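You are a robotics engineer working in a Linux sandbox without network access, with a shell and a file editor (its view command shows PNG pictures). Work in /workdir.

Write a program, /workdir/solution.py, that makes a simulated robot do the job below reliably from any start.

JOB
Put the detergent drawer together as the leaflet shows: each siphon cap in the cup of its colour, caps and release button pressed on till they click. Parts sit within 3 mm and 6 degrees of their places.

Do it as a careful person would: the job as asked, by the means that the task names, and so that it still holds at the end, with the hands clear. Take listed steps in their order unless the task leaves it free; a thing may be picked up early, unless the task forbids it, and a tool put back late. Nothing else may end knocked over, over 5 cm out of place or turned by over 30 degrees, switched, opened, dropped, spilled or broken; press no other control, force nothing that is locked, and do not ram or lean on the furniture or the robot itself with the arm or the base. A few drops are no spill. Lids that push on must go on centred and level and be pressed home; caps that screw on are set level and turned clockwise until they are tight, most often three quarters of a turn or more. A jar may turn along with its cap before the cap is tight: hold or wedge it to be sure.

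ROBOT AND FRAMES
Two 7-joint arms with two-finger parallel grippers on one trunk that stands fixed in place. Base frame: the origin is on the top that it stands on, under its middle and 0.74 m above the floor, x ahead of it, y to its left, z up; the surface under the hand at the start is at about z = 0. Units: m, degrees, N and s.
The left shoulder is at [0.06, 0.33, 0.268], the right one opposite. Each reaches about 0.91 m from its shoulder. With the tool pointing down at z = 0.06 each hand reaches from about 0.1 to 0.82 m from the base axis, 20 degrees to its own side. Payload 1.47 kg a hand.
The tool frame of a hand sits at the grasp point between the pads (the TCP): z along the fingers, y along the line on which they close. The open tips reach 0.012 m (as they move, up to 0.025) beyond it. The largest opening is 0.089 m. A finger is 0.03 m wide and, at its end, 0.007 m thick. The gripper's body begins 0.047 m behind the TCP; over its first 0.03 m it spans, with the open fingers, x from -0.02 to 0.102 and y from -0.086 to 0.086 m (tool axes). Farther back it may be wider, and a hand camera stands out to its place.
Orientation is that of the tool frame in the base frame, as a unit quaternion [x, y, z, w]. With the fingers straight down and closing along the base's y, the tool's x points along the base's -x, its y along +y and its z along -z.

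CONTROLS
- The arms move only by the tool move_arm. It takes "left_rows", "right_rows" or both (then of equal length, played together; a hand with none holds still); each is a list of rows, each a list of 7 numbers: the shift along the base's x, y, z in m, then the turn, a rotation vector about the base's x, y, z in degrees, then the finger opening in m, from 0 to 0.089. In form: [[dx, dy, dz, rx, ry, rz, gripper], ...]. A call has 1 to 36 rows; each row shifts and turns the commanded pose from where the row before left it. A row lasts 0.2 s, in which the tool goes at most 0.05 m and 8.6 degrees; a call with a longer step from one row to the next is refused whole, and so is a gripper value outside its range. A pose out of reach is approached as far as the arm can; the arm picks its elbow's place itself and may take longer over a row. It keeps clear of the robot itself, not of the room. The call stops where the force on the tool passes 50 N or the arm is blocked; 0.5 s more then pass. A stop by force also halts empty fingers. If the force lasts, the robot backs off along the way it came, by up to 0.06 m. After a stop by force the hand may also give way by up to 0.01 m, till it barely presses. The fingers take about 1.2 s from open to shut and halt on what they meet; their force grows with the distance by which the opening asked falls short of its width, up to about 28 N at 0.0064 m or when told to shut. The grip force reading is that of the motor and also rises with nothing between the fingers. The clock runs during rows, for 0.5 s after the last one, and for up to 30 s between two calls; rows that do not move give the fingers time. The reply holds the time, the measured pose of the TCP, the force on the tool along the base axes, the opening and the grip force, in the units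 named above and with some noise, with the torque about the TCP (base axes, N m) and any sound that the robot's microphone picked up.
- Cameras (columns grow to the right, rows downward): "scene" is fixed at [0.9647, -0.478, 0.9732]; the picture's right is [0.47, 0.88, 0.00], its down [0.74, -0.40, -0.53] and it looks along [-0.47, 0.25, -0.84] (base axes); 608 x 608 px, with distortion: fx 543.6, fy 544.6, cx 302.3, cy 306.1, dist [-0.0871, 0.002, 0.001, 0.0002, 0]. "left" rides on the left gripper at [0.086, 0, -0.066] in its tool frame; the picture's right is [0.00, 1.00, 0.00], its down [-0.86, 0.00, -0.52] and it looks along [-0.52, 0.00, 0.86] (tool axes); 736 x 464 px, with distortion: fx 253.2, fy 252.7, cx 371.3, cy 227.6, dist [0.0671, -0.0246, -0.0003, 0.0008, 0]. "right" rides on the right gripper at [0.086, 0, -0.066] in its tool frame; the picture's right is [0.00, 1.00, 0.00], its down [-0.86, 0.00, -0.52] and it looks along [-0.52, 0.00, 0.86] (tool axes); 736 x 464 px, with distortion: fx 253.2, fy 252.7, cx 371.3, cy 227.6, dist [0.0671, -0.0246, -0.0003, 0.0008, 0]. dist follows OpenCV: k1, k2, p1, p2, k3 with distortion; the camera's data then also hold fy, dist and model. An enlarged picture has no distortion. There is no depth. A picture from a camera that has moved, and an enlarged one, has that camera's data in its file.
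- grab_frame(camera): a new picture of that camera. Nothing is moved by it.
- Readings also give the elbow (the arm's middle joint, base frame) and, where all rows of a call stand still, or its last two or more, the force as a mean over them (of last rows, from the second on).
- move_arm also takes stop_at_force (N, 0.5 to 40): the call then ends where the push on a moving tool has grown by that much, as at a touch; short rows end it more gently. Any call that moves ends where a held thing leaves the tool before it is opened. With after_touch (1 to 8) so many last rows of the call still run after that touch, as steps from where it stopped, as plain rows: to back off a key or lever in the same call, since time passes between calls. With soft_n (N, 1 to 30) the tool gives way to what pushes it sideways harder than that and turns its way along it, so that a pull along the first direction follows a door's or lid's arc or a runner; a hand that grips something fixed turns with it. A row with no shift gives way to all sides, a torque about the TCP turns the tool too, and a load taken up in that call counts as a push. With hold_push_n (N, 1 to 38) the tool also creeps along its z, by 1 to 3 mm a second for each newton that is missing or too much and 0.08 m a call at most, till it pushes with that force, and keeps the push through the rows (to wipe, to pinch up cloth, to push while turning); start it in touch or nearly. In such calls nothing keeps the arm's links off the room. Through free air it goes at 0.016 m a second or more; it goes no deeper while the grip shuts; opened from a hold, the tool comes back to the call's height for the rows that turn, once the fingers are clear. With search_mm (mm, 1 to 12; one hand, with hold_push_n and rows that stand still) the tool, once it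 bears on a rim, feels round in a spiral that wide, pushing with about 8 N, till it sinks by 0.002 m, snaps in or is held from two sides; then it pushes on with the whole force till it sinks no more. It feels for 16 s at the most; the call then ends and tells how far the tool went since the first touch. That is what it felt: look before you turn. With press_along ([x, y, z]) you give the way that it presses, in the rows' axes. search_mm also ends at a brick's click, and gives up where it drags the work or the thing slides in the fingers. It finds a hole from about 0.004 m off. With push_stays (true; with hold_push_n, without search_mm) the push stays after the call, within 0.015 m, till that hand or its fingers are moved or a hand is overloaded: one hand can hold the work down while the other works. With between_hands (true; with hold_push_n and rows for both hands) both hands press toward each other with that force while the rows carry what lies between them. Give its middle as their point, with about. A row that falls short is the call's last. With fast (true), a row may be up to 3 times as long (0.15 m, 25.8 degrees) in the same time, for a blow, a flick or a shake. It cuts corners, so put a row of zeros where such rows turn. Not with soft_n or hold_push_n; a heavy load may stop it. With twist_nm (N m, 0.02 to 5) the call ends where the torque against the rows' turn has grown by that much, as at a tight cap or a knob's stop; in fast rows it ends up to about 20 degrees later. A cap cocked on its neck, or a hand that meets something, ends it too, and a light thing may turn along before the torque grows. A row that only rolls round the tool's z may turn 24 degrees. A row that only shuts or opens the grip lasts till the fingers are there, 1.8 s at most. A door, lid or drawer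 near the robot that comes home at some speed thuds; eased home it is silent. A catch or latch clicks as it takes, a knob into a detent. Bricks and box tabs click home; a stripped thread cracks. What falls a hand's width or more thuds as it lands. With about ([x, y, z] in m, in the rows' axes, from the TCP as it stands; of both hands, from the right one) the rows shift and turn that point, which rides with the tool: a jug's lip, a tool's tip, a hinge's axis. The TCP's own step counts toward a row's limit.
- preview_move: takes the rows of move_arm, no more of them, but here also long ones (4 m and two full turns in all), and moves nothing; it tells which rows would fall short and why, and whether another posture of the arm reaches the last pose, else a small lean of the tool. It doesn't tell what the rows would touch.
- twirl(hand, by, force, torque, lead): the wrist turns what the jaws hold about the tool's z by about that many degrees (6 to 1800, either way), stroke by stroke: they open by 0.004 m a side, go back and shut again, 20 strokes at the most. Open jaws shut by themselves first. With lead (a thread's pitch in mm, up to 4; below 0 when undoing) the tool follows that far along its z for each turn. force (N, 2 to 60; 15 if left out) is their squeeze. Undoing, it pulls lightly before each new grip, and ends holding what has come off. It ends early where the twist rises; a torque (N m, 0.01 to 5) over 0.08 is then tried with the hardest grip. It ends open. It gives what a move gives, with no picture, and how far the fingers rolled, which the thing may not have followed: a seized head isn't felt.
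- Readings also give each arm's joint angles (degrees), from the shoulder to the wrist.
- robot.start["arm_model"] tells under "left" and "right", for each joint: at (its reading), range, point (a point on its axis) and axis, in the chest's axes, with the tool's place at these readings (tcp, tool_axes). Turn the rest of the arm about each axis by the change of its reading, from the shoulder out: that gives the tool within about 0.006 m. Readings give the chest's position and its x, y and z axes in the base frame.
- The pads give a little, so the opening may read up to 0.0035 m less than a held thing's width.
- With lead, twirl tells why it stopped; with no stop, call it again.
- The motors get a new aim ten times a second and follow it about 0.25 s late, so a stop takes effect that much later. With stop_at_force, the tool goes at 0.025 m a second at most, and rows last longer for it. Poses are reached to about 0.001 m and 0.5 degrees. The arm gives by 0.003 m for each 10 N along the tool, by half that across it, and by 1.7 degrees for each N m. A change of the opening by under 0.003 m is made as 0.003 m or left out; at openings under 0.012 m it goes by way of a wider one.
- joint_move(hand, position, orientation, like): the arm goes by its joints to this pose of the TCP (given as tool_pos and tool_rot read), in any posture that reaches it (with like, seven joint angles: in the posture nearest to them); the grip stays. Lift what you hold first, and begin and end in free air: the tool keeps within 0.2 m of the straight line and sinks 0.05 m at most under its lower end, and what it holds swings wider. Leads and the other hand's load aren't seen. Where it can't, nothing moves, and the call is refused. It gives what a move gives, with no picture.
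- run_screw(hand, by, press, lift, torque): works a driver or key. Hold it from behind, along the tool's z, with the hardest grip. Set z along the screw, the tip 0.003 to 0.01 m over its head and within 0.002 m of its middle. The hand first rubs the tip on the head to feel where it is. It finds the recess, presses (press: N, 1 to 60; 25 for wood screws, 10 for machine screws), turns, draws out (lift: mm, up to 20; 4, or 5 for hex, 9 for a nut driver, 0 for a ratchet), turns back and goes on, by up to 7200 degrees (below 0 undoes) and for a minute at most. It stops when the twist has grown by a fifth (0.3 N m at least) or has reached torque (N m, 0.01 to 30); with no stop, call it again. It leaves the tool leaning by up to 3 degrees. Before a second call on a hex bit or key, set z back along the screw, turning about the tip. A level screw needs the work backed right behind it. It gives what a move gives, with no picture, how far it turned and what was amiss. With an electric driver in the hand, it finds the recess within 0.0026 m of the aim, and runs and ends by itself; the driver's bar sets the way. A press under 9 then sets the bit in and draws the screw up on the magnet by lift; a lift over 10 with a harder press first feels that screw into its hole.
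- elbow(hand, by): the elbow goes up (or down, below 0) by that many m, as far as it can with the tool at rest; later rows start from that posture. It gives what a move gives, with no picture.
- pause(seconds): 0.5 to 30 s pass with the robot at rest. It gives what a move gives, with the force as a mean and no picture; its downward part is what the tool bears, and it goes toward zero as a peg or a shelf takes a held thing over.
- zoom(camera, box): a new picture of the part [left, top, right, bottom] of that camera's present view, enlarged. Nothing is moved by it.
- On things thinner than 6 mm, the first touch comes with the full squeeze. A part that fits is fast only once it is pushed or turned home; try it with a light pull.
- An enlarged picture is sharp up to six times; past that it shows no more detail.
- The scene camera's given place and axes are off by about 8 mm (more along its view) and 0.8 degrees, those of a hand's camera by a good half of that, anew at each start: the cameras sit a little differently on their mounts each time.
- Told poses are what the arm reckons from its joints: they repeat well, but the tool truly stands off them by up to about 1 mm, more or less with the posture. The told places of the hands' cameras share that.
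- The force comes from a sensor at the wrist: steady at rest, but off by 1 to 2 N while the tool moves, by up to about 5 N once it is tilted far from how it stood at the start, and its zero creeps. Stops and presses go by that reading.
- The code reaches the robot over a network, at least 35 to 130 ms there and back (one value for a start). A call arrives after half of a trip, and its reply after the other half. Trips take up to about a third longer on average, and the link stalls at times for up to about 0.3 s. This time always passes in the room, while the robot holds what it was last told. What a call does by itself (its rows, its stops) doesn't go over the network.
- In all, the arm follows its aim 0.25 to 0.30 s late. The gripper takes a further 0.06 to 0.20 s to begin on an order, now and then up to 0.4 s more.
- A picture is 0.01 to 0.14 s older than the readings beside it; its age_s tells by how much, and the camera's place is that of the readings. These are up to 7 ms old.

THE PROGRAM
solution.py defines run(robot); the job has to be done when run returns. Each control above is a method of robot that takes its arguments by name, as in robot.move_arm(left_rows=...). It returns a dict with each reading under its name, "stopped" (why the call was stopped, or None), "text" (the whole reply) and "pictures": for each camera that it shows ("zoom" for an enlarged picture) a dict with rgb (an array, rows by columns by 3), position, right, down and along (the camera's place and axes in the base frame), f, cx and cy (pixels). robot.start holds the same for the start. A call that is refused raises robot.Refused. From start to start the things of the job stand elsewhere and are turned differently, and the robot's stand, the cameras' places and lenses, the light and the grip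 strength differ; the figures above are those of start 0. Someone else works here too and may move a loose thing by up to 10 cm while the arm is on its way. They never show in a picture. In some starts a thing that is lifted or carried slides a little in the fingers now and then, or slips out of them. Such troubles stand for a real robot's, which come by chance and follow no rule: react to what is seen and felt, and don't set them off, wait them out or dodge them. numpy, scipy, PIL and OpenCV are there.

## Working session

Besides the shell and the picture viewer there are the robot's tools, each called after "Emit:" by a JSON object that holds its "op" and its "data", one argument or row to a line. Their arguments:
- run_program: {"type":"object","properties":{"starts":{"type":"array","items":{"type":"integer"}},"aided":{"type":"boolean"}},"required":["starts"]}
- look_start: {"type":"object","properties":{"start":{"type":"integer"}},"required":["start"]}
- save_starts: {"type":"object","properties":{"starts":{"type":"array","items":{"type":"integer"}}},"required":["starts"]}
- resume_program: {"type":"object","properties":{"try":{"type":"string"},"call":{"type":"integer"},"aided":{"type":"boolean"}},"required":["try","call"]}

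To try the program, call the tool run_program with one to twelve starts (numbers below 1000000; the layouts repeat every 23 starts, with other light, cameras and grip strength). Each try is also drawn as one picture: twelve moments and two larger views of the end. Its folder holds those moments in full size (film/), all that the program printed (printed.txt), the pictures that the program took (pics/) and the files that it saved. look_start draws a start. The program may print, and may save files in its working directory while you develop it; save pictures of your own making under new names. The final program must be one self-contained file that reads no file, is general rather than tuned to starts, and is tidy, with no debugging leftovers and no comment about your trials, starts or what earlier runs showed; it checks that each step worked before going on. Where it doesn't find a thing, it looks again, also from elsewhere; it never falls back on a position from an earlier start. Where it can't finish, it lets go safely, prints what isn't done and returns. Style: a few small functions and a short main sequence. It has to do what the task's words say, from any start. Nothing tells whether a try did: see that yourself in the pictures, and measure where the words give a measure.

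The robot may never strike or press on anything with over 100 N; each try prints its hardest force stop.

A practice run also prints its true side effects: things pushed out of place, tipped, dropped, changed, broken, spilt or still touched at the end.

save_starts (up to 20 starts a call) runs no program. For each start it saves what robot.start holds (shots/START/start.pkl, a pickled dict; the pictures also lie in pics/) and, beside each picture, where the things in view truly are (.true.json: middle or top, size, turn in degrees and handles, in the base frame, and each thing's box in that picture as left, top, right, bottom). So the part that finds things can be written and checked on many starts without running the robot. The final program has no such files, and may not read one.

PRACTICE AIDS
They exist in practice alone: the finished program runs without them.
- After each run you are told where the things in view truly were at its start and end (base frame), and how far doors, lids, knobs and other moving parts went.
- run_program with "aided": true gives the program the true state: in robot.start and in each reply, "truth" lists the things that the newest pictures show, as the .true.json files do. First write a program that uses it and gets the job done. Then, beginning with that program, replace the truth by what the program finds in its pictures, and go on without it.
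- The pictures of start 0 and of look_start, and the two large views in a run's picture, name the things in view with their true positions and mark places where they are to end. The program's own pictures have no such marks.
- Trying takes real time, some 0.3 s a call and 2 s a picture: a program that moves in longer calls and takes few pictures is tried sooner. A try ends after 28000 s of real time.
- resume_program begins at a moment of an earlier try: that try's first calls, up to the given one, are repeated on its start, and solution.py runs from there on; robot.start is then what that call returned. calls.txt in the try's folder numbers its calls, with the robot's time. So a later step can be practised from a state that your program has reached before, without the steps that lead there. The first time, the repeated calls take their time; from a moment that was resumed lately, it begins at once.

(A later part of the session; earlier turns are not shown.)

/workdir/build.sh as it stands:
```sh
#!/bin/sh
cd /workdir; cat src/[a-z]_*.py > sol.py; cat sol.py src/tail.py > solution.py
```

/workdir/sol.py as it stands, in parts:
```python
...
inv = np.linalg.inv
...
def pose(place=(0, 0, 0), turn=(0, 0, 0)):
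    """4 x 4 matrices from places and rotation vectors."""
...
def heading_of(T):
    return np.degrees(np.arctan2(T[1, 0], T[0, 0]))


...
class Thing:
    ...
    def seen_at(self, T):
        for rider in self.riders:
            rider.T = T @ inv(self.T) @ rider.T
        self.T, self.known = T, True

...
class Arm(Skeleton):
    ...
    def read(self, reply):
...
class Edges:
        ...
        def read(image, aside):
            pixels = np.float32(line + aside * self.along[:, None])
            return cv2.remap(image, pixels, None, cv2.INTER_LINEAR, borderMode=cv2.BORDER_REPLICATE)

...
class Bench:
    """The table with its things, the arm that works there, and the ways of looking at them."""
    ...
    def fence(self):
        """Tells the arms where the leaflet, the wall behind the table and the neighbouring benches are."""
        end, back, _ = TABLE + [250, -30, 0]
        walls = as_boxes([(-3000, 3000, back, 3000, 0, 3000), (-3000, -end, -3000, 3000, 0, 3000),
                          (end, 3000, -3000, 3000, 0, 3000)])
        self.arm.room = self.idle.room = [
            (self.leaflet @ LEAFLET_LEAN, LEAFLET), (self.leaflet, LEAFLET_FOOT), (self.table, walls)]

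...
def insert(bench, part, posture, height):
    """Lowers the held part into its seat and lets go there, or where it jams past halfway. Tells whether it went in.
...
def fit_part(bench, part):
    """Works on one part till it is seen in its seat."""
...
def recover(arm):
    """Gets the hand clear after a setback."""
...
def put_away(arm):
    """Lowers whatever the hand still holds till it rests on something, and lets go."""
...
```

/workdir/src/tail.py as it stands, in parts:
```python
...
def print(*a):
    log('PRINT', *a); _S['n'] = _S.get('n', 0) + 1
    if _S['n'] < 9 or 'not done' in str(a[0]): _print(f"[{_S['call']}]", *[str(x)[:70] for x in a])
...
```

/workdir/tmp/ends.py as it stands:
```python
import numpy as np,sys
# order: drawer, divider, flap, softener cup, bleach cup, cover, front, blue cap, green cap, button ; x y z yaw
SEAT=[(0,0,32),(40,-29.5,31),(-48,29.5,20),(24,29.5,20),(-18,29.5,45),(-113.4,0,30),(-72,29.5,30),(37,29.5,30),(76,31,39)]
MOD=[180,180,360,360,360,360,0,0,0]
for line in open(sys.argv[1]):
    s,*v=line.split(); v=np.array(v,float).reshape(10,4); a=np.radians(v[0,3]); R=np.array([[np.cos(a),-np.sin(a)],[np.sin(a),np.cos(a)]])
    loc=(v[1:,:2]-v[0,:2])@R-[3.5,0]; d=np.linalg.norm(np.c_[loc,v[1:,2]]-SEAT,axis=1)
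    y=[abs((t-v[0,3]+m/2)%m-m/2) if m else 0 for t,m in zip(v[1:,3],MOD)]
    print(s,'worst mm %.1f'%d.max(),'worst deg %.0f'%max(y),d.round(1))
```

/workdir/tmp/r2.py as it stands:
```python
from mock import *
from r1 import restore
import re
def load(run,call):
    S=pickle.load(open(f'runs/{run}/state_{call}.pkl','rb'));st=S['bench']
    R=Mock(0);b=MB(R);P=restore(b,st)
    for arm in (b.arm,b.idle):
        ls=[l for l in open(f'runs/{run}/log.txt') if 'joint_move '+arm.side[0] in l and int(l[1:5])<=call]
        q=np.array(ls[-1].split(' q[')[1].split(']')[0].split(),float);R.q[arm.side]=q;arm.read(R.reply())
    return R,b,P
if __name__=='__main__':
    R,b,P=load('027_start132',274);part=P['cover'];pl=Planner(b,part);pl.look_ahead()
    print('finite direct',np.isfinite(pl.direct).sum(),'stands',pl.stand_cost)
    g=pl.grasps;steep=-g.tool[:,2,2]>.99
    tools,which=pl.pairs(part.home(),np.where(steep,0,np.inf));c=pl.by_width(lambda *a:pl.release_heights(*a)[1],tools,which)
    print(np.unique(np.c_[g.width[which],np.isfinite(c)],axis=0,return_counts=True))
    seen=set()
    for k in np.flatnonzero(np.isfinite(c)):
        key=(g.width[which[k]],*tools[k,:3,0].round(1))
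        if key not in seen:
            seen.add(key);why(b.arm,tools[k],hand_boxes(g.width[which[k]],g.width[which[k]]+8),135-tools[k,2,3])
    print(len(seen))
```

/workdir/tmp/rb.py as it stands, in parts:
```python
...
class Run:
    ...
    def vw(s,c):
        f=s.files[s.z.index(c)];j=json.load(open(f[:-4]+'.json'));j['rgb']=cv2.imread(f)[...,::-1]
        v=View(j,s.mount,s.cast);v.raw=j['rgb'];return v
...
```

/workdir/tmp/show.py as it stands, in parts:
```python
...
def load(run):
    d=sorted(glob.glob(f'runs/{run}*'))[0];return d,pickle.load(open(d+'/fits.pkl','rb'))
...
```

Emit:
{"op": "run_program", "data": {
  "starts": [426,427,500,501,502,503,504,505,506,507,508,509]
}}

```text
start 426: the program ran to its end; ended at 499 s after 334 calls; force stops 0; side effects: none; picture: runs/059_start426/film.png
truly, at the start (base frame, m): detergent drawer middle [0.482, -0.254, 0.023], turned -122.0 degrees; drawer divider middle [0.221, -0.141, 0.036], turned 121.0 degrees; liquid flap middle [0.259, -0.119, 0.035], turned -149.0 degrees; softener cup middle [0.375, 0.015, 0.016], turned -64.0 degrees; bleach cup middle [0.276, -0.301, 0.016], turned -109.0 degrees; cup cover middle [0.522, -0.501, 0.009], turned -107.0 degrees; drawer front middle [0.616, -0.299, 0.029], turned 129.0 degrees; blue siphon cap middle [0.326, -0.231, 0.008], turned -176.0 degrees; green siphon cap middle [0.087, -0.209, 0.008], turned 179.0 degrees; release button middle [0.327, -0.43, 0.009], turned -165.0 degrees; leaflet middle [0.251, -0.557, 0.133], turned 137.0 degrees; slotted block middle [0.24, -0.13, 0.01], turned 121.0 degrees
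truly, at the end (base frame, m): detergent drawer middle [0.491, -0.251, 0.023], turned -122.0 degrees; drawer divider middle [0.49, -0.254, 0.032], turned 58.0 degrees; liquid flap middle [0.444, -0.273, 0.031], turned -122.0 degrees; softener cup middle [0.54, -0.23, 0.02], turned -122.0 degrees; bleach cup middle [0.502, -0.291, 0.02], turned -122.0 degrees; cup cover middle [0.523, -0.256, 0.045], turned -122.0 degrees; drawer front middle [0.55, -0.158, 0.03], turned -122.0 degrees; blue siphon cap middle [0.553, -0.209, 0.03], turned 85.0 degrees; green siphon cap middle [0.495, -0.302, 0.03], turned 41.0 degrees; release button middle [0.475, -0.335, 0.039], turned 63.0 degrees; slotted block middle [0.239, -0.131, 0.01], turned 121.0 degrees

start 427: the program ran to its end; ended at 639 s after 395 calls; force stops 0; side effects: none; picture: runs/059_start427/film.png
truly, at the start (base frame, m): detergent drawer middle [0.382, -0.265, 0.023], turned -124.0 degrees; drawer divider middle [0.485, -0.437, 0.036], turned -15.0 degrees; liquid flap middle [0.474, -0.479, 0.035], turned 75.0 degrees; softener cup middle [0.158, -0.268, 0.016], turned -27.0 degrees; bleach cup middle [0.673, -0.513, 0.016], turned 165.0 degrees; cup cover middle [0.213, 0.034, 0.009], turned 135.0 degrees; drawer front middle [0.152, -0.118, 0.029], turned 16.0 degrees; blue siphon cap middle [0.31, -0.082, 0.008], turned 33.0 degrees; green siphon cap middle [0.582, -0.608, 0.008], turned -49.0 degrees; release button middle [0.358, -0.123, 0.009], turned -11.0 degrees; leaflet middle [0.503, -0.019, 0.133], turned -51.0 degrees; slotted block middle [0.48, -0.458, 0.01], turned -15.0 degrees
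truly, at the end (base frame, m): detergent drawer middle [0.386, -0.263, 0.023], turned -124.0 degrees; drawer divider middle [0.383, -0.267, 0.032], turned 56.0 degrees; liquid flap middle [0.337, -0.283, 0.031], turned 56.0 degrees; softener cup middle [0.435, -0.243, 0.02], turned -124.0 degrees; bleach cup middle [0.395, -0.303, 0.02], turned -124.0 degrees; cup cover middle [0.42, -0.268, 0.045], turned -124.0 degrees; drawer front middle [0.448, -0.172, 0.03], turned -124.0 degrees; blue siphon cap middle [0.449, -0.223, 0.03], turned 56.0 degrees; green siphon cap middle [0.388, -0.314, 0.03], turned 28.0 degrees; release button middle [0.367, -0.347, 0.039], turned 112.0 degrees; leaflet middle [0.503, -0.019, 0.133], turned -51.0 degrees; slotted block middle [0.48, -0.458, 0.01], turned -15.0 degrees
divider: the divider is not where it was

start 500: the program ran to its end; ended at 546 s after 347 calls; force stops 0; side effects: none; picture: runs/059_start500/film.png
truly, at the start (base frame, m): detergent drawer middle [0.275, -0.452, 0.023], turned -106.0 degrees; drawer divider middle [0.559, -0.517, 0.036], turned -41.0 degrees; liquid flap middle [0.53, -0.55, 0.035], turned 49.0 degrees; softener cup middle [0.709, -0.654, 0.016], turned -34.0 degrees; bleach cup middle [0.442, -0.325, 0.016], turned 106.0 degrees; cup cover middle [0.188, -0.014, 0.009], turned -40.0 degrees; drawer front middle [0.356, -0.149, 0.029], turned 46.0 degrees; blue siphon cap middle [0.379, -0.271, 0.008], turned -105.0 degrees; green siphon cap middle [0.468, -0.609, 0.008], turned 43.0 degrees; release button middle [0.198, -0.279, 0.009], turned 154.0 degrees; leaflet middle [0.583, -0.163, 0.133], turned -51.0 degrees; slotted block middle [0.545,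 -0.534, 0.01], turned -41.0 degrees
truly, at the end (base frame, m): detergent drawer middle [0.279, -0.452, 0.023], turned -107.0 degrees; drawer divider middle [0.278, -0.455, 0.032], turned -107.0 degrees; liquid flap middle [0.238, -0.485, 0.031], turned 73.0 degrees; softener cup middle [0.321, -0.419, 0.02], turned -107.0 degrees; bleach cup middle [0.299, -0.487, 0.02], turned -107.0 degrees; cup cover middle [0.313, -0.447, 0.045], turned -107.0 degrees; drawer front middle [0.311, -0.347, 0.03], turned -107.0 degrees; blue siphon cap middle [0.328, -0.396, 0.03], turned -141.0 degrees; green siphon cap middle [0.296, -0.5, 0.03], turned -13.0 degrees; release button middle [0.286, -0.537, 0.039], turned -141.0 degrees; slotted block middle [0.544, -0.534, 0.01], turned -41.0 degrees; leaflet middle [0.583, -0.163, 0.133], turned -51.0 degrees

start 501: the program ran to its end; ended at 705 s after 441 calls; force stops 0; side effects: none; picture: runs/059_start501/film.png
truly, at the start (base frame, m): detergent drawer middle [0.273, -0.307, 0.023], turned 39.0 degrees; drawer divider middle [0.47, -0.398, 0.036], turned -54.0 degrees; liquid flap middle [0.435, -0.424, 0.035], turned 36.0 degrees; softener cup middle [0.658, -0.459, 0.016], turned -77.0 degrees; bleach cup middle [0.365, -0.539, 0.016], turned -86.0 degrees; cup cover middle [0.13, -0.153, 0.009], turned 26.0 degrees; drawer front middle [0.017, -0.128, 0.029], turned -32.0 degrees; blue siphon cap middle [0.247, -0.094, 0.008], turned 138.0 degrees; green siphon cap middle [0.613, -0.604, 0.008], turned -37.0 degrees; release button middle [0.22, 0.061, 0.009], turned -82.0 degrees; leaflet middle [0.514, -0.082, 0.133], turned -47.0 degrees; slotted block middle [0.453, -0.411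, 0.01], turned -54.0 degrees
truly, at the end (base frame, m): detergent drawer middle [0.275, -0.309, 0.023], turned 39.0 degrees; drawer divider middle [0.278, -0.306, 0.032], turned 39.0 degrees; liquid flap middle [0.328, -0.305, 0.031], turned 39.0 degrees; softener cup middle [0.222, -0.314, 0.02], turned 39.0 degrees; bleach cup middle [0.278, -0.268, 0.02], turned 39.0 degrees; cup cover middle [0.245, -0.294, 0.045], turned 39.0 degrees; drawer front middle [0.189, -0.378, 0.03], turned 39.0 degrees; blue siphon cap middle [0.203, -0.329, 0.03], turned 137.0 degrees; green siphon cap middle [0.288, -0.26, 0.03], turned -115.0 degrees; release button middle [0.317, -0.235, 0.039], turned 117.0 degrees; slotted block middle [0.453, -0.411, 0.01], turned -54.0 degrees; leaflet middle [0.514, -0.082, 0.133], turned -47.0 degrees
blue cup: it has slipped out of the fingers

start 502: the program ran to its end; ended at 683 s after 421 calls; force stops 0; side effects: none; picture: runs/059_start502/film.png
truly, at the start (base frame, m): detergent drawer middle [0.393, 0.213, 0.023], turned 56.0 degrees; drawer divider middle [0.243, 0.011, 0.036], turned -122.0 degrees; liquid flap middle [0.205, 0.034, 0.035], turned -32.0 degrees; softener cup middle [0.113, 0.092, 0.016], turned 23.0 degrees; bleach cup middle [0.208, 0.262, 0.016], turned -108.0 degrees; cup cover middle [0.385, 0.583, 0.009], turned -161.0 degrees; drawer front middle [0.7, 0.558, 0.029], turned -123.0 degrees; blue siphon cap middle [0.605, 0.352, 0.008], turned -29.0 degrees; green siphon cap middle [0.1, -0.063, 0.008], turned -46.0 degrees; release button middle [0.688, 0.412, 0.009], turned -147.0 degrees; leaflet middle [0.505, 0.024, 0.133], turned -134.0 degrees; slotted block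 middle [0.224, 0.022, 0.01], turned -122.0 degrees
truly, at the end (base frame, m): detergent drawer middle [0.396, 0.214, 0.023], turned 56.0 degrees; drawer divider middle [0.399, 0.217, 0.032], turned -124.0 degrees; liquid flap middle [0.446, 0.234, 0.031], turned 56.0 degrees; softener cup middle [0.347, 0.195, 0.02], turned 56.0 degrees; bleach cup middle [0.388, 0.254, 0.02], turned 55.0 degrees; cup cover middle [0.364, 0.22, 0.045], turned 56.0 degrees; drawer front middle [0.334, 0.123, 0.03], turned 56.0 degrees; blue siphon cap middle [0.333, 0.175, 0.03], turned 30.0 degrees; green siphon cap middle [0.396, 0.264, 0.03], turned 21.0 degrees; release button middle [0.416, 0.298, 0.039], turned -67.0 degrees; slotted block middle [0.222, 0.024, 0.01], turned -121.0 degrees; leaflet middle [0.505, 0.024, 0.133], turned -134.0 degrees; cordless toothbrush middle [-0.38, -0.497, 0.143], turned -135.0 degrees; cordless flosser middle [-0.444, -0.56, 0.141], turned -135.0 degrees
green cap: it has slipped out of the fingers
cover: it is not where it was

start 503: the program ran to its end; ended at 641 s after 416 calls; force stops 0; side effects: none; picture: runs/059_start503/film.png
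truly, at the start (base frame, m): detergent drawer middle [0.272, -0.435, 0.023], turned 121.0 degrees; drawer divider middle [0.532, -0.467, 0.036], turned -17.0 degrees; liquid flap middle [0.519, -0.509, 0.035], turned 73.0 degrees; softener cup middle [0.389, -0.347, 0.016], turned 98.0 degrees; bleach cup middle [0.786, -0.532, 0.016], turned 139.0 degrees; cup cover middle [0.169, -0.156, 0.009], turned -31.0 degrees; drawer front middle [0.005, -0.13, 0.029], turned -57.0 degrees; blue siphon cap middle [0.194, -0.051, 0.008], turned 179.0 degrees; green siphon cap middle [0.389, -0.63, 0.008], turned -131.0 degrees; release button middle [0.178, -0.303, 0.009], turned -118.0 degrees; leaflet middle [0.525, -0.049, 0.133], turned -52.0 degrees; slotted block middle [0.526, -0.488, 0.01], turned -17.0 degrees
truly, at the end (base frame, m): detergent drawer middle [0.273, -0.439, 0.023], turned 121.0 degrees; drawer divider middle [0.272, -0.436, 0.032], turned -59.0 degrees; liquid flap middle [0.277, -0.386, 0.031], turned 121.0 degrees; softener cup middle [0.271, -0.493, 0.02], turned 121.0 degrees; bleach cup middle [0.235, -0.431, 0.02], turned 121.0 degrees; cup cover middle [0.256, -0.467, 0.045], turned 121.0 degrees; drawer front middle [0.33, -0.533, 0.03], turned 121.0 degrees; blue siphon cap middle [0.283, -0.514, 0.03], turned -103.0 degrees; green siphon cap middle [0.228, -0.42, 0.03], turned -151.0 degrees; release button middle [0.206, -0.387, 0.039], turned 107.0 degrees; slotted block middle [0.526, -0.488, 0.01], turned -17.0 degrees

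start 504: the program ran to its end; ended at 693 s after 463 calls; force stops 0; side effects: none; picture: runs/059_start504/film.png
truly, at the start (base frame, m): detergent drawer middle [0.255, -0.415, 0.023], turned 115.0 degrees; drawer divider middle [0.606, -0.471, 0.036], turned -55.0 degrees; liquid flap middle [0.57, -0.496, 0.035], turned 35.0 degrees; softener cup middle [0.517, -0.564, 0.016], turned -18.0 degrees; bleach cup middle [0.461, -0.299, 0.016], turned -64.0 degrees; cup cover middle [0.014, -0.216, 0.009], turned -132.0 degrees; drawer front middle [0.271, -0.095, 0.029], turned 171.0 degrees; blue siphon cap middle [0.07, -0.442, 0.008], turned 125.0 degrees; green siphon cap middle [0.505, -0.742, 0.008], turned -43.0 degrees; release button middle [0.172, -0.241, 0.009], turned -8.0 degrees; leaflet middle [0.543, -0.101, 0.133], turned -47.0 degrees; slotted block middle [0.588, -0.484, 0.01], turned -55.0 degrees
truly, at the end (base frame, m): detergent drawer middle [0.255, -0.416, 0.023], turned 114.0 degrees; drawer divider middle [0.254, -0.413, 0.032], turned 115.0 degrees; liquid flap middle [0.264, -0.364, 0.031], turned 114.0 degrees; softener cup middle [0.247, -0.469, 0.02], turned 114.0 degrees; bleach cup middle [0.217, -0.404, 0.02], turned 114.0 degrees; cup cover middle [0.234, -0.441, 0.045], turned 115.0 degrees; drawer front middle [0.301, -0.517, 0.03], turned 114.0 degrees; blue siphon cap middle [0.257, -0.491, 0.03], turned -78.0 degrees; green siphon cap middle [0.212, -0.392, 0.03], turned -52.0 degrees; release button middle [0.194, -0.357, 0.039], turned -100.0 degrees; slotted block middle [0.588, -0.484, 0.01], turned -55.0 degrees

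start 505: the program ran to its end; ended at 576 s after 380 calls; force stops 0; side effects: none; picture: runs/059_start505/film.png
truly, at the start (base frame, m): detergent drawer middle [0.362, 0.304, 0.023], turned -40.0 degrees; drawer divider middle [0.212, 0.022, 0.036], turned -135.0 degrees; liquid flap middle [0.181, 0.053, 0.035], turned -45.0 degrees; softener cup middle [0.146, 0.238, 0.016], turned 36.0 degrees; cup cover middle [0.374, 0.539, 0.009], turned -174.0 degrees; drawer front middle [0.705, 0.454, 0.029], turned 67.0 degrees; blue siphon cap middle [0.538, 0.381, 0.008], turned 111.0 degrees; green siphon cap middle [0.313, 0.142, 0.008], turned -144.0 degrees; release button middle [0.491, 0.581, 0.009], turned 161.0 degrees; leaflet middle [0.606, 0.096, 0.133], turned -139.0 degrees; slotted block middle [0.196, 0.037, 0.01], turned -135.0 degrees
truly, at the end (base frame, m): detergent drawer middle [0.368, 0.304, 0.023], turned -40.0 degrees; drawer divider middle [0.371, 0.301, 0.032], turned -40.0 degrees; liquid flap middle [0.382, 0.253, 0.031], turned -40.0 degrees; softener cup middle [0.352, 0.354, 0.02], turned -40.0 degrees; bleach cup middle [0.408, 0.308, 0.02], turned -40.0 degrees; cup cover middle [0.376, 0.334, 0.045], turned -40.0 degrees; drawer front middle [0.283, 0.374, 0.03], turned -40.0 degrees; blue siphon cap middle [0.334, 0.369, 0.03], turned 39.0 degrees; green siphon cap middle [0.418, 0.3, 0.03], turned 27.0 degrees; release button middle [0.449, 0.276, 0.039], turned 153.0 degrees; slotted block middle [0.196, 0.038, 0.01], turned -135.0 degrees; leaflet middle [0.606, 0.096, 0.133], turned -139.0 degrees

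start 506: the program ran to its end; ended at 528 s after 353 calls; force stops 0; side effects: none; picture: runs/059_start506/film.png
truly, at the start (base frame, m): detergent drawer middle [0.374, -0.256, 0.023], turned -160.0 degrees; drawer divider middle [0.076, -0.129, 0.036], turned 101.0 degrees; liquid flap middle [0.119, -0.121, 0.035], turned -169.0 degrees; softener cup middle [0.229, -0.048, 0.016], turned -107.0 degrees; bleach cup middle [0.269, 0.113, 0.016], turned -151.0 degrees; cup cover middle [0.686, -0.34, 0.009], turned 152.0 degrees; drawer front middle [0.659, -0.594, 0.029], turned 128.0 degrees; blue siphon cap middle [0.637, -0.44, 0.008], turned 111.0 degrees; green siphon cap middle [0.226, -0.346, 0.008], turned -61.0 degrees; release button middle [0.459, -0.484, 0.009], turned -163.0 degrees; leaflet middle [0.249, -0.566, 0.133], turned 139.0 degrees
truly, at the end (base frame, m): detergent drawer middle [0.383, -0.255, 0.023], turned -160.0 degrees; drawer divider middle [0.379, -0.256, 0.032], turned 20.0 degrees; liquid flap middle [0.332, -0.242, 0.031], turned -161.0 degrees; softener cup middle [0.434, -0.268, 0.02], turned -160.0 degrees; bleach cup middle [0.366, -0.292, 0.02], turned -160.0 degrees; cup cover middle [0.405, -0.279, 0.045], turned -160.0 degrees; drawer front middle [0.487, -0.219, 0.03], turned -160.0 degrees; blue siphon cap middle [0.457, -0.26, 0.03], turned 20.0 degrees; green siphon cap middle [0.354, -0.297, 0.03], turned 76.0 degrees; release button middle [0.318, -0.311, 0.039], turned 65.0 degrees; leaflet middle [0.249, -0.566, 0.133], turned 139.0 degrees; slotted block middle [0.098, -0.125, 0.01], turned 101.0 degrees

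start 507: the program ran to its end; ended at 614 s after 413 calls; force stops 0; side effects: none; picture: runs/059_start507/film.png
truly, at the start (base frame, m): detergent drawer middle [0.332, 0.354, 0.023], turned 135.0 degrees; drawer divider middle [0.25, 0.097, 0.036], turned -133.0 degrees; liquid flap middle [0.218, 0.127, 0.035], turned -43.0 degrees; softener cup middle [0.276, -0.012, 0.016], turned 54.0 degrees; bleach cup middle [0.407, 0.178, 0.016], turned -135.0 degrees; cup cover middle [0.467, 0.538, 0.009], turned 42.0 degrees; drawer front middle [0.539, 0.44, 0.029], turned -46.0 degrees; blue siphon cap middle [0.292, 0.221, 0.008], turned 167.0 degrees; green siphon cap middle [0.032, 0.16, 0.008], turned 82.0 degrees; release button middle [0.438, 0.234, 0.009], turned -33.0 degrees; slotted block middle [0.234, 0.112, 0.01], turned -133.0 degrees; leaflet middle [0.633, 0.183, 0.133], turned -132.0 degrees
truly, at the end (base frame, m): detergent drawer middle [0.333, 0.354, 0.023], turned 135.0 degrees; drawer divider middle [0.331, 0.357, 0.032], turned -45.0 degrees; liquid flap middle [0.324, 0.405, 0.031], turned -46.0 degrees; softener cup middle [0.344, 0.302, 0.02], turned 135.0 degrees; bleach cup middle [0.293, 0.353, 0.02], turned 135.0 degrees; cup cover middle [0.322, 0.324, 0.045], turned 135.0 degrees; drawer front middle [0.411, 0.275, 0.03], turned 135.0 degrees; blue siphon cap middle [0.361, 0.285, 0.03], turned -111.0 degrees; green siphon cap middle [0.284, 0.362, 0.03], turned -65.0 degrees; release button middle [0.255, 0.389, 0.039], turned -168.0 degrees; leaflet middle [0.633, 0.183, 0.133], turned -132.0 degrees; slotted block middle [0.234, 0.113, 0.01], turned -133.0 degrees
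green cup: it is not where it was

start 508: the program ran to its end; ended at 581 s after 394 calls; force stops 0; side effects: none; picture: runs/059_start508/film.png
truly, at the start (base frame, m): detergent drawer middle [0.333, -0.172, 0.023], turned -54.0 degrees; drawer divider middle [0.435, -0.386, 0.036], turned -50.0 degrees; liquid flap middle [0.401, -0.414, 0.035], turned 40.0 degrees; softener cup middle [0.351, -0.506, 0.016], turned -62.0 degrees; bleach cup middle [0.287, -0.317, 0.016], turned -87.0 degrees; cup cover middle [0.104, -0.187, 0.009], turned 72.0 degrees; drawer front middle [0.185, 0.098, 0.029], turned -90.0 degrees; blue siphon cap middle [0.182, -0.331, 0.008], turned -9.0 degrees; green siphon cap middle [0.491, -0.308, 0.008], turned -89.0 degrees; release button middle [0.184, -0.061, 0.009], turned 72.0 degrees; slotted block middle [0.418, -0.4, 0.01], turned -50.0 degrees; leaflet middle [0.534, -0.026, 0.133], turned -53.0 degrees
truly, at the end (base frame, m): detergent drawer middle [0.334, -0.171, 0.023], turned -53.0 degrees; drawer divider middle [0.336, -0.174, 0.032], turned -53.0 degrees; liquid flap middle [0.337, -0.223, 0.031], turned 127.0 degrees; softener cup middle [0.332, -0.118, 0.02], turned -53.0 degrees; bleach cup middle [0.374, -0.175, 0.02], turned -54.0 degrees; cup cover middle [0.349, -0.142, 0.045], turned -53.0 degrees; drawer front middle [0.268, -0.083, 0.03], turned -53.0 degrees; blue siphon cap middle [0.317, -0.098, 0.03], turned -65.0 degrees; green siphon cap middle [0.382, -0.186, 0.03], turned 35.0 degrees; release button middle [0.407, -0.216, 0.039], turned -100.0 degrees; leaflet middle [0.534, -0.026, 0.133], turned -53.0 degrees; slotted block middle [0.418, -0.4, 0.01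], turned -50.0 degrees

start 509: the program ran to its end; ended at 690 s after 404 calls; force stops 0; side effects: none; picture: runs/059_start509/film.png
truly, at the start (base frame, m): detergent drawer middle [0.286, 0.342, 0.023], turned -102.0 degrees; drawer divider middle [0.163, -0.067, 0.036], turned -172.0 degrees; liquid flap middle [0.157, -0.023, 0.035], turned -82.0 degrees; softener cup middle [0.055, 0.177, 0.016], turned 107.0 degrees; bleach cup middle [0.344, 0.12, 0.016], turned -141.0 degrees; cup cover middle [0.39, 0.493, 0.009], turned -47.0 degrees; drawer front middle [0.574, 0.352, 0.029], turned -55.0 degrees; blue siphon cap middle [0.494, 0.383, 0.008], turned -13.0 degrees; green siphon cap middle [0.146, 0.124, 0.008], turned -178.0 degrees; release button middle [0.52, 0.449, 0.009], turned -49.0 degrees; leaflet middle [0.6, 0.158, 0.133], turned -138.0 degrees; slotted block middle [0.16, -0.045, 0.01], turned -172.0 degrees
truly, at the end (base frame, m): detergent drawer middle [0.289, 0.339, 0.023], turned -101.0 degrees; drawer divider middle [0.288, 0.336, 0.032], turned -101.0 degrees; liquid flap middle [0.252, 0.302, 0.031], turned -101.0 degrees; softener cup middle [0.326, 0.377, 0.02], turned -101.0 degrees; bleach cup middle [0.312, 0.307, 0.02], turned -101.0 degrees; cup cover middle [0.32, 0.348, 0.045], turned -101.0 degrees; drawer front middle [0.31, 0.448, 0.03], turned -101.0 degrees; blue siphon cap middle [0.331, 0.401, 0.03], turned 82.0 degrees; green siphon cap middle [0.31, 0.294, 0.03], turned -90.0 degrees; release button middle [0.304, 0.255, 0.039], turned -55.0 degrees; leaflet middle [0.6, 0.158, 0.133], turned -138.0 degrees; cordless toothbrush middle [-0.451, -0.568, 0.143], turned -135.0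 degrees
blue cup: it has slipped out of the fingers
cover: it has slipped out of the fingers
```

```bash
cd /workdir; cat > tmp/ends059.txt <<'E'
426 491 -251 23 -122 490 -254 32 58 444 -273 31 -122 540 -230 20 -122 502 -291 20 -122 523 -256 45 -122 550 -158 30 -122 553 -209 30 85 495 -302 30 41 475 -335 39 63
427 386 -263 23 -124 383 -267 32 56 337 -283 31 56 435 -243 20 -124 395 -303 20 -124 420 -268 45 -124 448 -172 30 -124 449 -223 30 56 388 -314 30 28 367 -347 39 112
500 279 -452 23 -107 278 -455 32 -107 238 -485 31 73 321 -419 20 -107 299 -487 20 -107 313 -447 45 -107 311 -347 30 -107 328 -396 30 -141 296 -500 30 -13 286 -537 39 -141
501 275 -309 23 39 278 -306 32 39 328 -305 31 39 222 -314 20 39 278 -268 20 39 245 -294 45 39 189 -378 30 39 203 -329 30 137 288 -260 30 -115 317 -235 39 117
502 396 214 23 56 399 217 32 -124 446 234 31 56 347 195 20 56 388 254 20 55 364 220 45 56 334 123 30 56 333 175 30 30 396 264 30 21 416 298 39 -67
503 273 -439 23 121 272 -436 32 -59 277 -386 31 121 271 -493 20 121 235 -431 20 121 256 -467 45 121 330 -533 30 121 283 -514 30 -103 228 -420 30 -151 206 -387 39 107
504 255 -416 23 114 254 -413 32 115 264 -364 31 114 247 -469 20 114 217 -404 20 114 234 -441 45 115 301 -517 30 114 257 -491 30 -78 212 -392 30 -52 194 -357 39 -100
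505 368 304 23 -40 371 301 32 -40 382 253 31 -40 352 354 20 -40 408 308 20 -40 376 334 45 -40 283 374 30 -40 334 369 30 39 418 300 30 27 449 276 39 153
506 383 -255 23 -160 379 -256 32 20 332 -242 31 -161 434 -268 20 -160 366 -292 20 -160 405 -279 45 -160 487 -219 30 -160 457 -260 30 20 354 -297 30 76 318 -311 39 65
507 333 354 23 135 331 357 32 -45 324 405 31 -46 344 302 20 135 293 353 20 135 322 324 45 135 411 275 30 135 361 285 30 -111 284 362 30 -65 255 389 39 -168
508 334 -171 23 -53 336 -174 32 -53 337 -223 31 127 332 -118 20 -53 374 -175 20 -54 349 -142 45 -53 268 -83 30 -53 317 -98 30 -65 382 -186 30 35 407 -216 39 -100
509 289 339 23 -101 288 336 32 -101 252 302 31 -101 326 377 20 -101 312 307 20 -101 320 348 45 -101 310 448 30 -101 331 401 30 82 310 294 30 -90 304 255 39 -55
E
python3 tmp/ends.py tmp/ends059.txt; cmp solution.py sol_clean_059.py && echo same
```

```text
426 worst mm 1.8 worst deg 0 [0.9 1.3 1.2 1.2 1.8 0.8 0.8 1.1 0.2]
427 worst mm 1.5 worst deg 0 [1.5 0.5 0.5 0.7 1.5 0.6 0.4 0.9 0.8]
500 worst mm 1.6 worst deg 0 [0.3 0.1 1.2 0.2 1.6 0.2 1.2 0.9 0.6]
501 worst mm 1.2 worst deg 0 [0.8 0.8 0.2 0.8 1.2 0.6 0.3 0.6 0.3]
502 worst mm 1.8 worst deg 1 [1.  1.3 1.4 1.3 1.6 0.6 1.3 1.8 1.5]
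503 worst mm 1.5 worst deg 0 [0.8 1.2 0.8 1.5 0.9 0.4 1.1 1.3 0.5]
504 worst mm 1.4 worst deg 1 [0.5 0.4 0.9 1.1 0.3 1.4 1.2 1.1 1.1]
505 worst mm 1.9 worst deg 0 [0.8 0.6 1.5 0.9 1.9 1.  1.7 0.6 0.7]
506 worst mm 2.1 worst deg 1 [0.7 0.2 1.  1.3 2.1 1.7 0.8 1.1 1. ]
507 worst mm 1.3 worst deg 1 [0.7 1.1 0.5 0.5 1.2 1.3 0.5 0.5 0.7]
508 worst mm 1.3 worst deg 1 [0.2 0.6 1.3 0.2 0.4 0.3 0.9 0.4 0.4]
509 worst mm 1.1 worst deg 0 [0.5 0.3 0.5 0.9 0.8 1.1 0.4 0.4 0.3]
same
```

View /workdir/runs/059_start509/film.png

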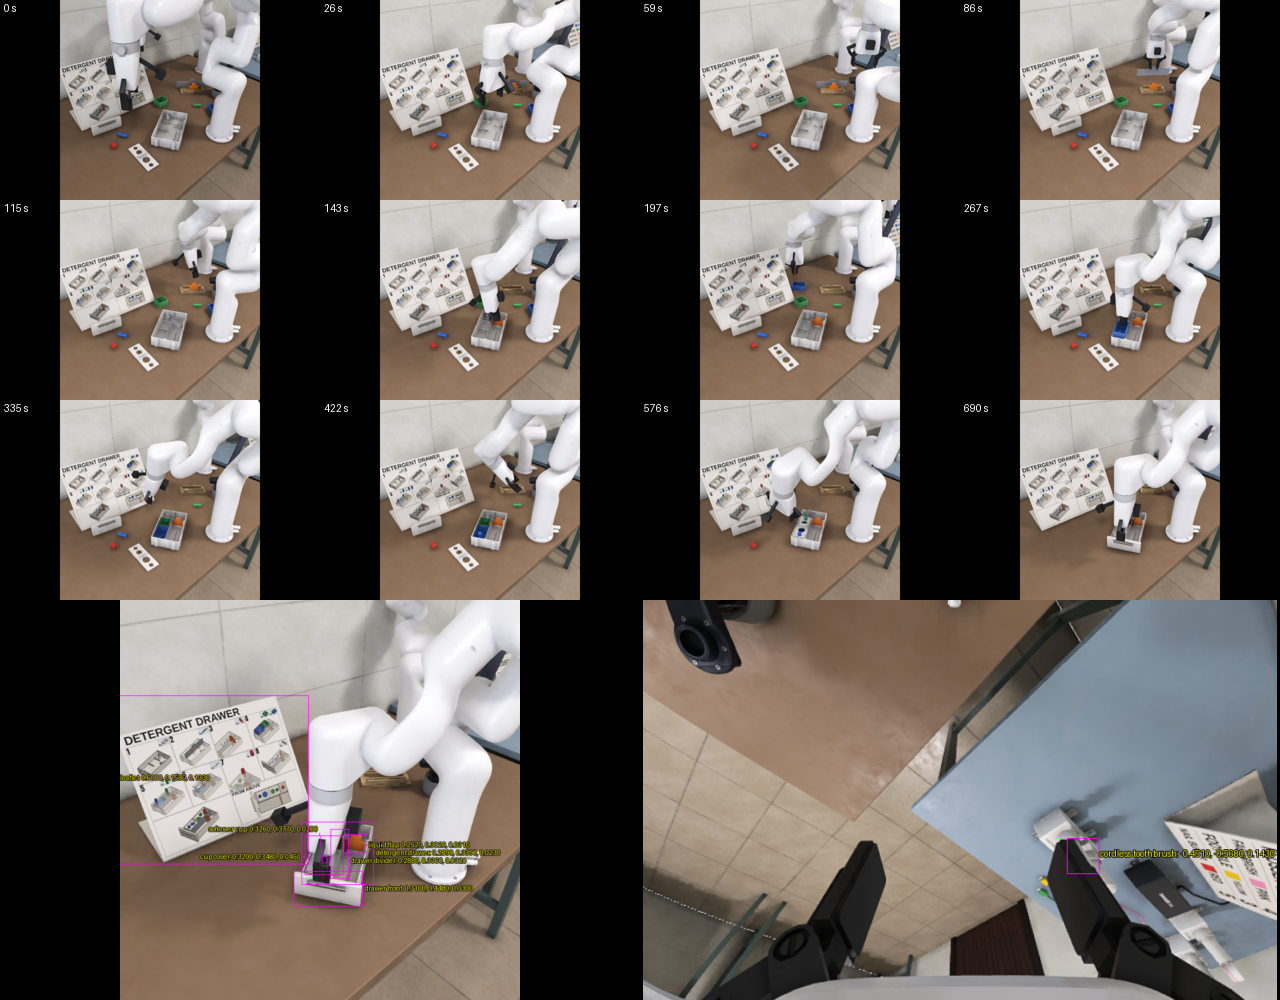

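```bash
cd /workdir; sed -n 292,304p runs/058_start426/calls.txt; echo; sed -n 268,278p runs/058_start427/calls.txt
cat > tmp/resume.py <<'E'
def _resume(robot):
    case = '426' if 'start426' in os.getcwd() else '427'
    src, name, drawer = {'426': ('052_start334/state_245', 'cover', pickle.load(open('/workdir/tmp/cover426_302.pkl', 'rb'))[1]),
                         '427': ('055_start404/state_174', 'blue cap', pickle.load(open('/workdir/tmp/cap427.pkl', 'rb'))[1])}[case]
    st = pickle.load(open(f'/workdir/runs/{src}.pkl', 'rb'))['bench']
    now = robot.start
    robot.start = dict(now); robot.start['pictures'] = pickle.load(open('/workdir/shots/0/start.pkl', 'rb'))['pictures']
    b = Bench(robot)
    if st['side'] != b.arm.side: b.arm, b.idle = b.idle, b.arm
    vars(b).update(st['bench']); vars(b.arm).update(st['arm']); vars(b.idle).update(st['idle']); P = {t.name: t for t in b.things}
    for n, (v, r) in st['things'].items(): vars(P[n]).update(v); P[n].riders = [P[x] for x in r]
    b.fence(); _S['drawer'] = b.drawer
    arm, part = b.arm, P[name]
    arm.mount, arm.cast = pickle.load(open(f'/workdir/tmp/rb_058_start{case}.pkl', 'rb'))
    arm.read(now); b.idle.read(now); arm.opening = min(89, arm.width)
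    b.drawer.seen_at(drawer)
    part.T = pose([*arm.T[:2, 3], 10]); part.known, part.astray = False, True
    recover(arm)
    try:
        for p in b.parts[b.parts.index(part):]: fit_part(b, p)
    except Setback as e: print('not done', e)
    put_away(b.arm)
E
./build.sh; python3 - <<'E'
import sys;sys.path.insert(0,'tmp')
from rb import *
for f,c in ((s426,302),(s427,276)):
    R,b,P,r=f();print(r.vw(c).told@inv(b.arm.camera)[:,3], b.arm.side, b.leaflet[:3,3], heading_of(b.leaflet))
E
```

```text
292 451.7 s zoom
293 452.6 s move_arm
294 454.6 s move_arm
295 455.9 s move_arm
296 458.0 s move_arm
297 458.1 s zoom
298 460.1 s joint_move
299 461.4 s move_arm
300 463.4 s move_arm
301 464.7 s joint_move
302 465.1 s zoom
303 468.7 s joint_move
304 469.1 s zoom

268 469.8 s zoom
269 470.1 s preview_move
270 472.5 s move_arm
271 472.7 s zoom
272 474.0 s move_arm
273 475.7 s move_arm
274 477.0 s move_arm
275 478.5 s joint_move
276 479.0 s zoom
277 482.9 s joint_move
278 483.3 s zoom
[ 516.93 -259.24  173.39    1.  ] right [ 319.05 -491.18   -0.09] 136.8190761616736
[ 467.08 -183.38  147.24    1.  ] right [422.78 -75.74   0.08] -51.14617178679301
```

Emit:
{"op": "resume_program", "data": {
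  "try": "058_start426",
  "call": 300
}}

```text
start 426: the program ran to its end; ended at 747 s after 138 calls; force stops 0; side effects: none; picture: runs/060_start426/film.png
truly, at the start (base frame, m): detergent drawer middle [0.482, -0.254, 0.023], turned -122.0 degrees; drawer divider middle [0.221, -0.141, 0.036], turned 121.0 degrees; liquid flap middle [0.259, -0.119, 0.035], turned -149.0 degrees; softener cup middle [0.375, 0.015, 0.016], turned -64.0 degrees; bleach cup middle [0.276, -0.301, 0.016], turned -109.0 degrees; cup cover middle [0.522, -0.501, 0.009], turned -107.0 degrees; drawer front middle [0.616, -0.299, 0.029], turned 129.0 degrees; blue siphon cap middle [0.326, -0.231, 0.008], turned -176.0 degrees; green siphon cap middle [0.087, -0.209, 0.008], turned 179.0 degrees; release button middle [0.327, -0.43, 0.009], turned -165.0 degrees; leaflet middle [0.251, -0.557, 0.133], turned 137.0 degrees; slotted block middle [0.24, -0.13, 0.01], turned 121.0 degrees
truly, at the end (base frame, m): detergent drawer middle [0.489, -0.252, 0.023], turned -122.0 degrees; drawer divider middle [0.487, -0.254, 0.032], turned 58.0 degrees; liquid flap middle [0.441, -0.273, 0.031], turned -122.0 degrees; softener cup middle [0.538, -0.229, 0.02], turned -121.0 degrees; bleach cup middle [0.499, -0.29, 0.02], turned -122.0 degrees; cup cover middle [0.522, -0.254, 0.045], turned -122.0 degrees; drawer front middle [0.547, -0.158, 0.03], turned -122.0 degrees; blue siphon cap middle [0.55, -0.209, 0.03], turned -95.0 degrees; green siphon cap middle [0.492, -0.301, 0.03], turned 42.0 degrees; release button middle [0.474, -0.335, 0.039], turned 47.0 degrees; slotted block middle [0.239, -0.131, 0.01], turned 121.0 degrees
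[13] cover: the fingers had no room to take it
[30] cover: stopped (right hand): the held thing left the tool; the command
clock 746.0 calls 138 pics 48 cpu 97 wall 2023
```

```bash
cd /workdir; W=190 tmp/lg 060_start426 0 50 | cut -c1-200 | head -110; echo "426 489 -252 23 -122 487 -254 32 58 441 -273 31 -122 538 -229 20 -121 499 -290 20 -122 522 -254 45 -122 547 -158 30 -122 550 -209 30 -95 492 -301 30 42 474 -335 39 47" > tmp/ends060.txt; python3 tmp/ends.py tmp/ends060.txt; cp sol_clean_059.py solution.py
```

```text
[0 0 1178] FENCE
[0 0 1178] -> [319.1 -491.2 -0.1] 136.8190761616736
[0 0 1178] RECOVER
[0 0 1178] FIT_PART cover
[0 0 1178] RUMMAGE cover [517.1 -263.9 18.]
[0 0 1178] FACE [517.1 -263.9 18.] 155.2 -32.0
[1 465 1183] joint_move r dq5.9 q[14 2 -6 124 0 54 53] -> p [517. -261.9 173.7] F [-0.2 0.8 0.1] w88.8 g0.1 
[2 465 1185] FACE [517.1 -263.9 18.] 155.2 88.0
[3 469 1193] joint_move r dq2.3 q[10 2 -2 124 0 54 -82] -> p [518.4 -262.6 173.5] F [0.1 0.8 0.3] w88.8 g0.0 
[4 469 1195] FACE [517.1 -263.9 18.] 155.2 208.0
[5 472 1201] joint_move r dq3.1 q[16 10 7 115 -22 64 -146] -> p [519.1 -210.2 164.] F [-0.3 0.6 0.3] w88.8 g0.0 
[6 472 1203] fit drawer q0.84 e2109 c[487.3 -253.3 22.7] yaw-121.6 z[-0.0, -0.0, 1.0] d[0.3 0.1 -0.3]
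[6 472 1203] fit drawer q0.83 e2071 c[487.3 -253.2 22.8] yaw-121.6 z[-0.0, -0.0, 1.0] d[0.3 0.2 -0.3]
[6 472 1219] UNEARTH [1, 2, 3] cpu16 cover q0.84 e1132 c[565.7 -296.3 19.] yaw-124.8 z[0.49, -0.41, -0.77]
[6 472 1219] PICK_UP
[6 472 1219] APPROACH
[6 472 1230] PUSH
[7 502 1281] mv r n1 d[0. 0. 0.] o0.0 -> p [519.1 -210.3 163.7] F [0. 0.9 0.3] w0.0 g22.7 
[8 503 1285] joint_move r dq1.1 q[5 23 7 102 -4 55 -132] -> p [611.5 -221.3 135.7] F [-0.4 0.8 0.2] w0.0 g22.9 
[10 508 1298] mv r n22 d[0.2 -0.3 -107.8] r[0.1 -0. -0.1] o0.0 saf=5 -> p [612.3 -221.2 27.] F [-0.1 1. 0.4] w0.0 g23.0 
[11 516 1325] mv r n34 d[-57.6 -82.5 0.9] r[0.1 -0. 0.4] o0.0 saf=4 -> p [554.3 -302.7 27.4] F [0.2 1.1 0.5] w0.0 g22.9 
[12 518 1329] mv r n7 d[0. 0. 87.2] o0.0 -> p [553.8 -303.1 115.3] F [-0.3 0.9 0.2] w0.0 g22.3 
[13 520 1334] mv r n1 d[0. 0. 0.] o89.0 -> p [554.1 -303.5 115.1] F [-0.1 0.8 0.3] w88.4 g0.0 
[13 520 1334] PRINT cover: the fingers had no room to take it
[13 520 1334] RECOVER
[13 520 1334] RUMMAGE cover [565.7 -296.3 18.]
[13 520 1334] FACE [565.7 -296.3 18.] 155.2 145.3
[14 521 1336] joint_move r dq0.7 q[3 11 0 113 0 56 -131] -> p [567.5 -296.2 173.] F [-0.2 0.9 0.2] w88.4 g0.1 
[15 521 1339] FACE [565.7 -296.3 18.] 155.2 265.3
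[16 527 1349] joint_move r dq1.5 q[5 10 -2 113 0 56 94] -> p [567.2 -295.9 173.] F [-0.2 0.7 0.2] w88.4 g0.0 
[17 527 1351] FACE [565.7 -296.3 18.] 155.2 385.3
[18 530 1358] joint_move r dq1.1 q[3 10 1 113 0 56 4] -> p [567.3 -294.9 174.1] F [-0.3 0.7 0.4] w88.4 g0.1 
[19 530 1361] fit drawer q0.79 e1438 c[486.8 -253.7 23.1] yaw-121.8 z[-0.0, -0.0, 1.0] d[-0.5 -0.4 0.4] r[0. -0.1 -0.2]
[19 530 1361] fit drawer q0.80 e1445 c[486.7 -253.6 23.] yaw-121.9 z[-0.0, -0.0, 1.0] d[-0.6 -0.4 0.3] r[0. -0.1 -0.2]
[19 530 1377] UNEARTH [4, 5, 6] cpu16 cover q0.72 e785 c[513.3 -375.8 9.4] yaw-121.9 z[-0.1, -0.16, -0.98]
[19 530 1377] PICK_UP
[19 530 1377] APPROACH
[20 549 1410] joint_move r dq5.3 q[-8 8 -7 124 31 59 25] -> p [509. -362.7 137.6] F [-0.2 1. 0.1] w88.4 g0.0 
[21 551 1413] joint_move r dq3.4 q[-27 5 -7 136 60 61 46] -> p [480.4 -429.8 135.6] F [-0.1 0.9 0.3] w88.4 g0.0 
[21 551 1414] LOOK cover
[21 551 1414] IDENTIFY ['cover'] [513.3 -375.8 9.4]
[22 551 1415] fit cover q0.93 e421 c[512.5 -376.5 8.9] yaw-122.0 z[-0.1, -0.17, -0.98] d[-0.8 -0.7 -0.6] r[-0.1 -0.4 -0.1]
[22 551 1415] fit cover q0.93 e420 c[512.5 -376.5 8.9] yaw-122.0 z[-0.1, -0.17, -0.98] d[-0.8 -0.7 -0.5] r[-0.1 -0.3 -0.1]
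[24 553 1420] mv r n7 d[-0.6 -0.9 -69.1] r[-0.1 -0.6 -0.1] o61.0 -> p [480. -430.2 66.2] F [0. 0.6 0.3] w60.5 g0.1 
[25 553 1422] fit cover q0.90 e250 c[512.2 -376.3 8.5] yaw-121.5 z[-0.1, -0.17, -0.98] d[-0.3 0.2 -0.4] r[0.1 0. 0.5]
[25 553 1422] fit cover q0.89 e248 c[512. -376.8 8.6] yaw-122.4 z[-0.1, -0.16, -0.98] d[-0.6 -0.3 -0.3] r[0.1 0. -0.4]
[26 556 1426] mv r n7 d[0. -0.9 -25.3] r[0.2 0.3 0.3] o61.0 saf=5 -> p [479.7 -431.7 41.2] F [-0.4 0.9 0.5] w60.5 g0.1 
[27 558 1431] mv r n1 d[0. 0. 0.] o0.0 -> p [479.6 -431.6 41.2] F [-0.5 0.7 0.7] w52.7 g27.5 
[28 561 1442] mv r n12 d[0. 0. 156.1] o0.0 -> p [479.5 -430.8 197.6] F [-0.3 0.9 -0.1] w52.7 g27.6 
[29 561 1445] fit cover q0.96 e319 c[512.1 -375.7 164.3] yaw-121.8 z[-0.1, -0.16, -0.98] d[0. 0.5 -0.9] r[0.1 0. 0.1]
[29 561 1445] grasp w 53.0 cost 5.9 onward 14.4 lean 49.0
[29 561 1445] SET_DOWN
[30 564 1459] joint_move r dq99.7 q[-30 -6 13 131 2 39 -3] LIKE[-27. -3. -3. 131. 61. 44. -102.] -> p [528. -468.7 216.] F [0.3 0.5 0.1] w26.9 g1.3 stopped (right hand): the held thing left 
[30 564 1459] PRINT cover: stopped (right hand): the held thing left the tool
[30 564 1459] RECOVER
[31 565 1461] mv r n2 d[0. 0. 22.9] o0.0 -> p [528. -467.3 239.6] F [-0.1 0.8 0.1] w0.0 g23.0 
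[32 566 1464] mv r n1 d[0. 0. 0.] o8.0 -> p [528. -467.4 239.3] F [-0.3 0.8 0.3] w8.0 g0.1 
[33 569 1468] mv r n1 d[0. 0. 0.] o89.0 -> p [528. -467.5 239.2] F [-0.2 0.7 0.2] w88.8 g0.1 
[33 569 1468] RUMMAGE cover [527.5 -468.7 18.]
[33 569 1468] FACE [527.5 -468.7 18.] 155.2 -15.7
[34 570 1472] joint_move r dq0.5 q[-16 7 0 118 0 55 -17] -> p [529.8 -467.8 173.8] F [-0.3 0.8 0.5] w88.8 g0.1 
[35 570 1474] FACE [527.5 -468.7 18.] 155.2 104.3
[36 573 1480] joint_move r dq4.8 q[-21 7 5 118 -1 55 -106] -> p [529.8 -467.5 173.5] F [-0.3 0.8 0.4] w88.8 g0.0 
[37 573 1482] FACE [527.5 -468.7 18.] 155.2 224.3
[38 579 1495] joint_move r dq1.5 q[-15 7 -2 118 0 55 118] -> p [529.7 -468.3 173.5] F [-0.3 0.9 0.3] w88.8 g0.0 
[39 579 1515] UNEARTH [10, 11, 12] cpu18 cover q0.85 e1471 c[505.9 -551.5 9.8] yaw-84.3 z[0.0, 0.0, 1.0]
[39 579 1515] PICK_UP
[39 579 1515] APPROACH
[40 602 1555] joint_move r dq0.8 q[-26 12 0 118 0 50 -32] -> p [509. -554.7 135.3] F [-0.4 0.9 0.2] w88.8 g0.1 
[40 602 1556] LOOK cover
[40 602 1556] IDENTIFY ['cover'] [505.9 -551.5 9.8]
[41 602 1558] fit cover q0.94 e651 c[506. -551.9 9.7] yaw-84.3 z[0.0, 0.0, 1.0] d[0.1 -0.4 -0.1] r[-0.2 0.3 -0.]
[41 602 1558] fit cover q0.95 e659 c[506. -551.9 9.8] yaw-84.3 z[0.0, 0.0, 1.0] d[0.1 -0.4 -0.1] r[-0.1 0.2 -0.]
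[43 605 1564] mv r n9 d[-1. 0. -83.1] r[0.1 0.2 0.1] o14.0 -> p [507.6 -554.6 52.3] F [-0.3 0.7 0.5] w13.7 g0.1 
[44 605 1565] fit cover q0.97 e616 c[506. -552. 9.3] yaw-84.3 z[0.01, 0.0, 1.0] d[0. -0.1 -0.5] r[0.1 0.2 0.]
[45 607 1569] mv r n6 d[0.6 -0.1 -22.4] r[0.1 0.2 0.1] o14.0 saf=5 -> p [508.8 -554.8 31.] F [-0.4 0.7 0.2] w13.7 g0.1 
[46 608 1573] mv r n1 d[0. 0. 0.] o0.0 -> p [508.7 -554.9 30.7] F [-0.3 0.9 0.3] w6.1 g27.0 
[47 610 1580] mv r n7 d[0. 0. 89.2] o0.0 -> p [508. -554.5 119.4] F [-0.5 0.8 -0.3] w6.1 g26.9 
[48 610 1581] fit cover q0.92 e507 c[505.7 -551.7 98.] yaw-83.8 z[0.01, -0.0, 1.0] d[-0.1 -0. -0.8] r[-0.1 0.1 0.2]
[48 610 1581] fit cover q0.93 e524 c[505.7 -551.8 97.9] yaw-83.8 z[0.01, -0.0, 1.0] d[-0.2 -0. 3.1] r[-0.1 0.1 0.2]
[48 610 1581] fit cover q0.93 e509 c[505.7 -551.7 97.9] yaw-83.8 z[0.01, -0.0, 1.0] d[-0.2 -0. -0.9] r[-0.1 0.1 0.2]
[48 610 1581] fit cover q0.93 e509 c[505.7 -551.7 97.9] yaw-83.8 z[0.01, -0.0, 1.0] d[-0.2 -0. -0.9] r[-0.1 0.1 0.2]
[48 610 1581] grasp w 6.0 cost 1.4 onward 0.6 lean 0.0
[48 610 1581] INSERT cover
[49 613 1589] joint_move r dq3.5 q[5 7 4 127 0 45 41] -> p [519.3 -258.9 121.3] F [-0.7 0.7 0.1] w6.1 g27.2 
[49 613 1589] LINE_UP cover [0. 0. 28.]
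[50 613 1592] fit drawer q0.75 e922 c[486.7 -253.6 22.9] yaw-121.8 z[-0.0, -0.0, 1.0] d[-0.1 0. -0.2] r[0.1 -0. 0.1]
[50 613 1592] fit drawer q0.75 e922 c[486.7 -253.6 22.9] yaw-121.8 z[-0.0, -0.0, 1.0] d[-0.1 0. -0.2] r[0.1 -0. 0.1]
426 worst mm 1.4 worst deg 1 [1.  0.3 1.  1.1 1.4 0.8 0.6 1.1 1.2]
```

```bash
cd /workdir; sed -i 's/for p in b.parts\[b.parts.index(part):\]: fit_part(b, p)/fit_part(b, part)/' tmp/resume.py; tail -5 tmp/resume.py; ./build.sh; cmp sol.py sol_clean_059.py && echo same
```

```text
    recover(arm)
    try:
        fit_part(b, part)
    except Setback as e: print('not done', e)
    put_away(b.arm)
same
```

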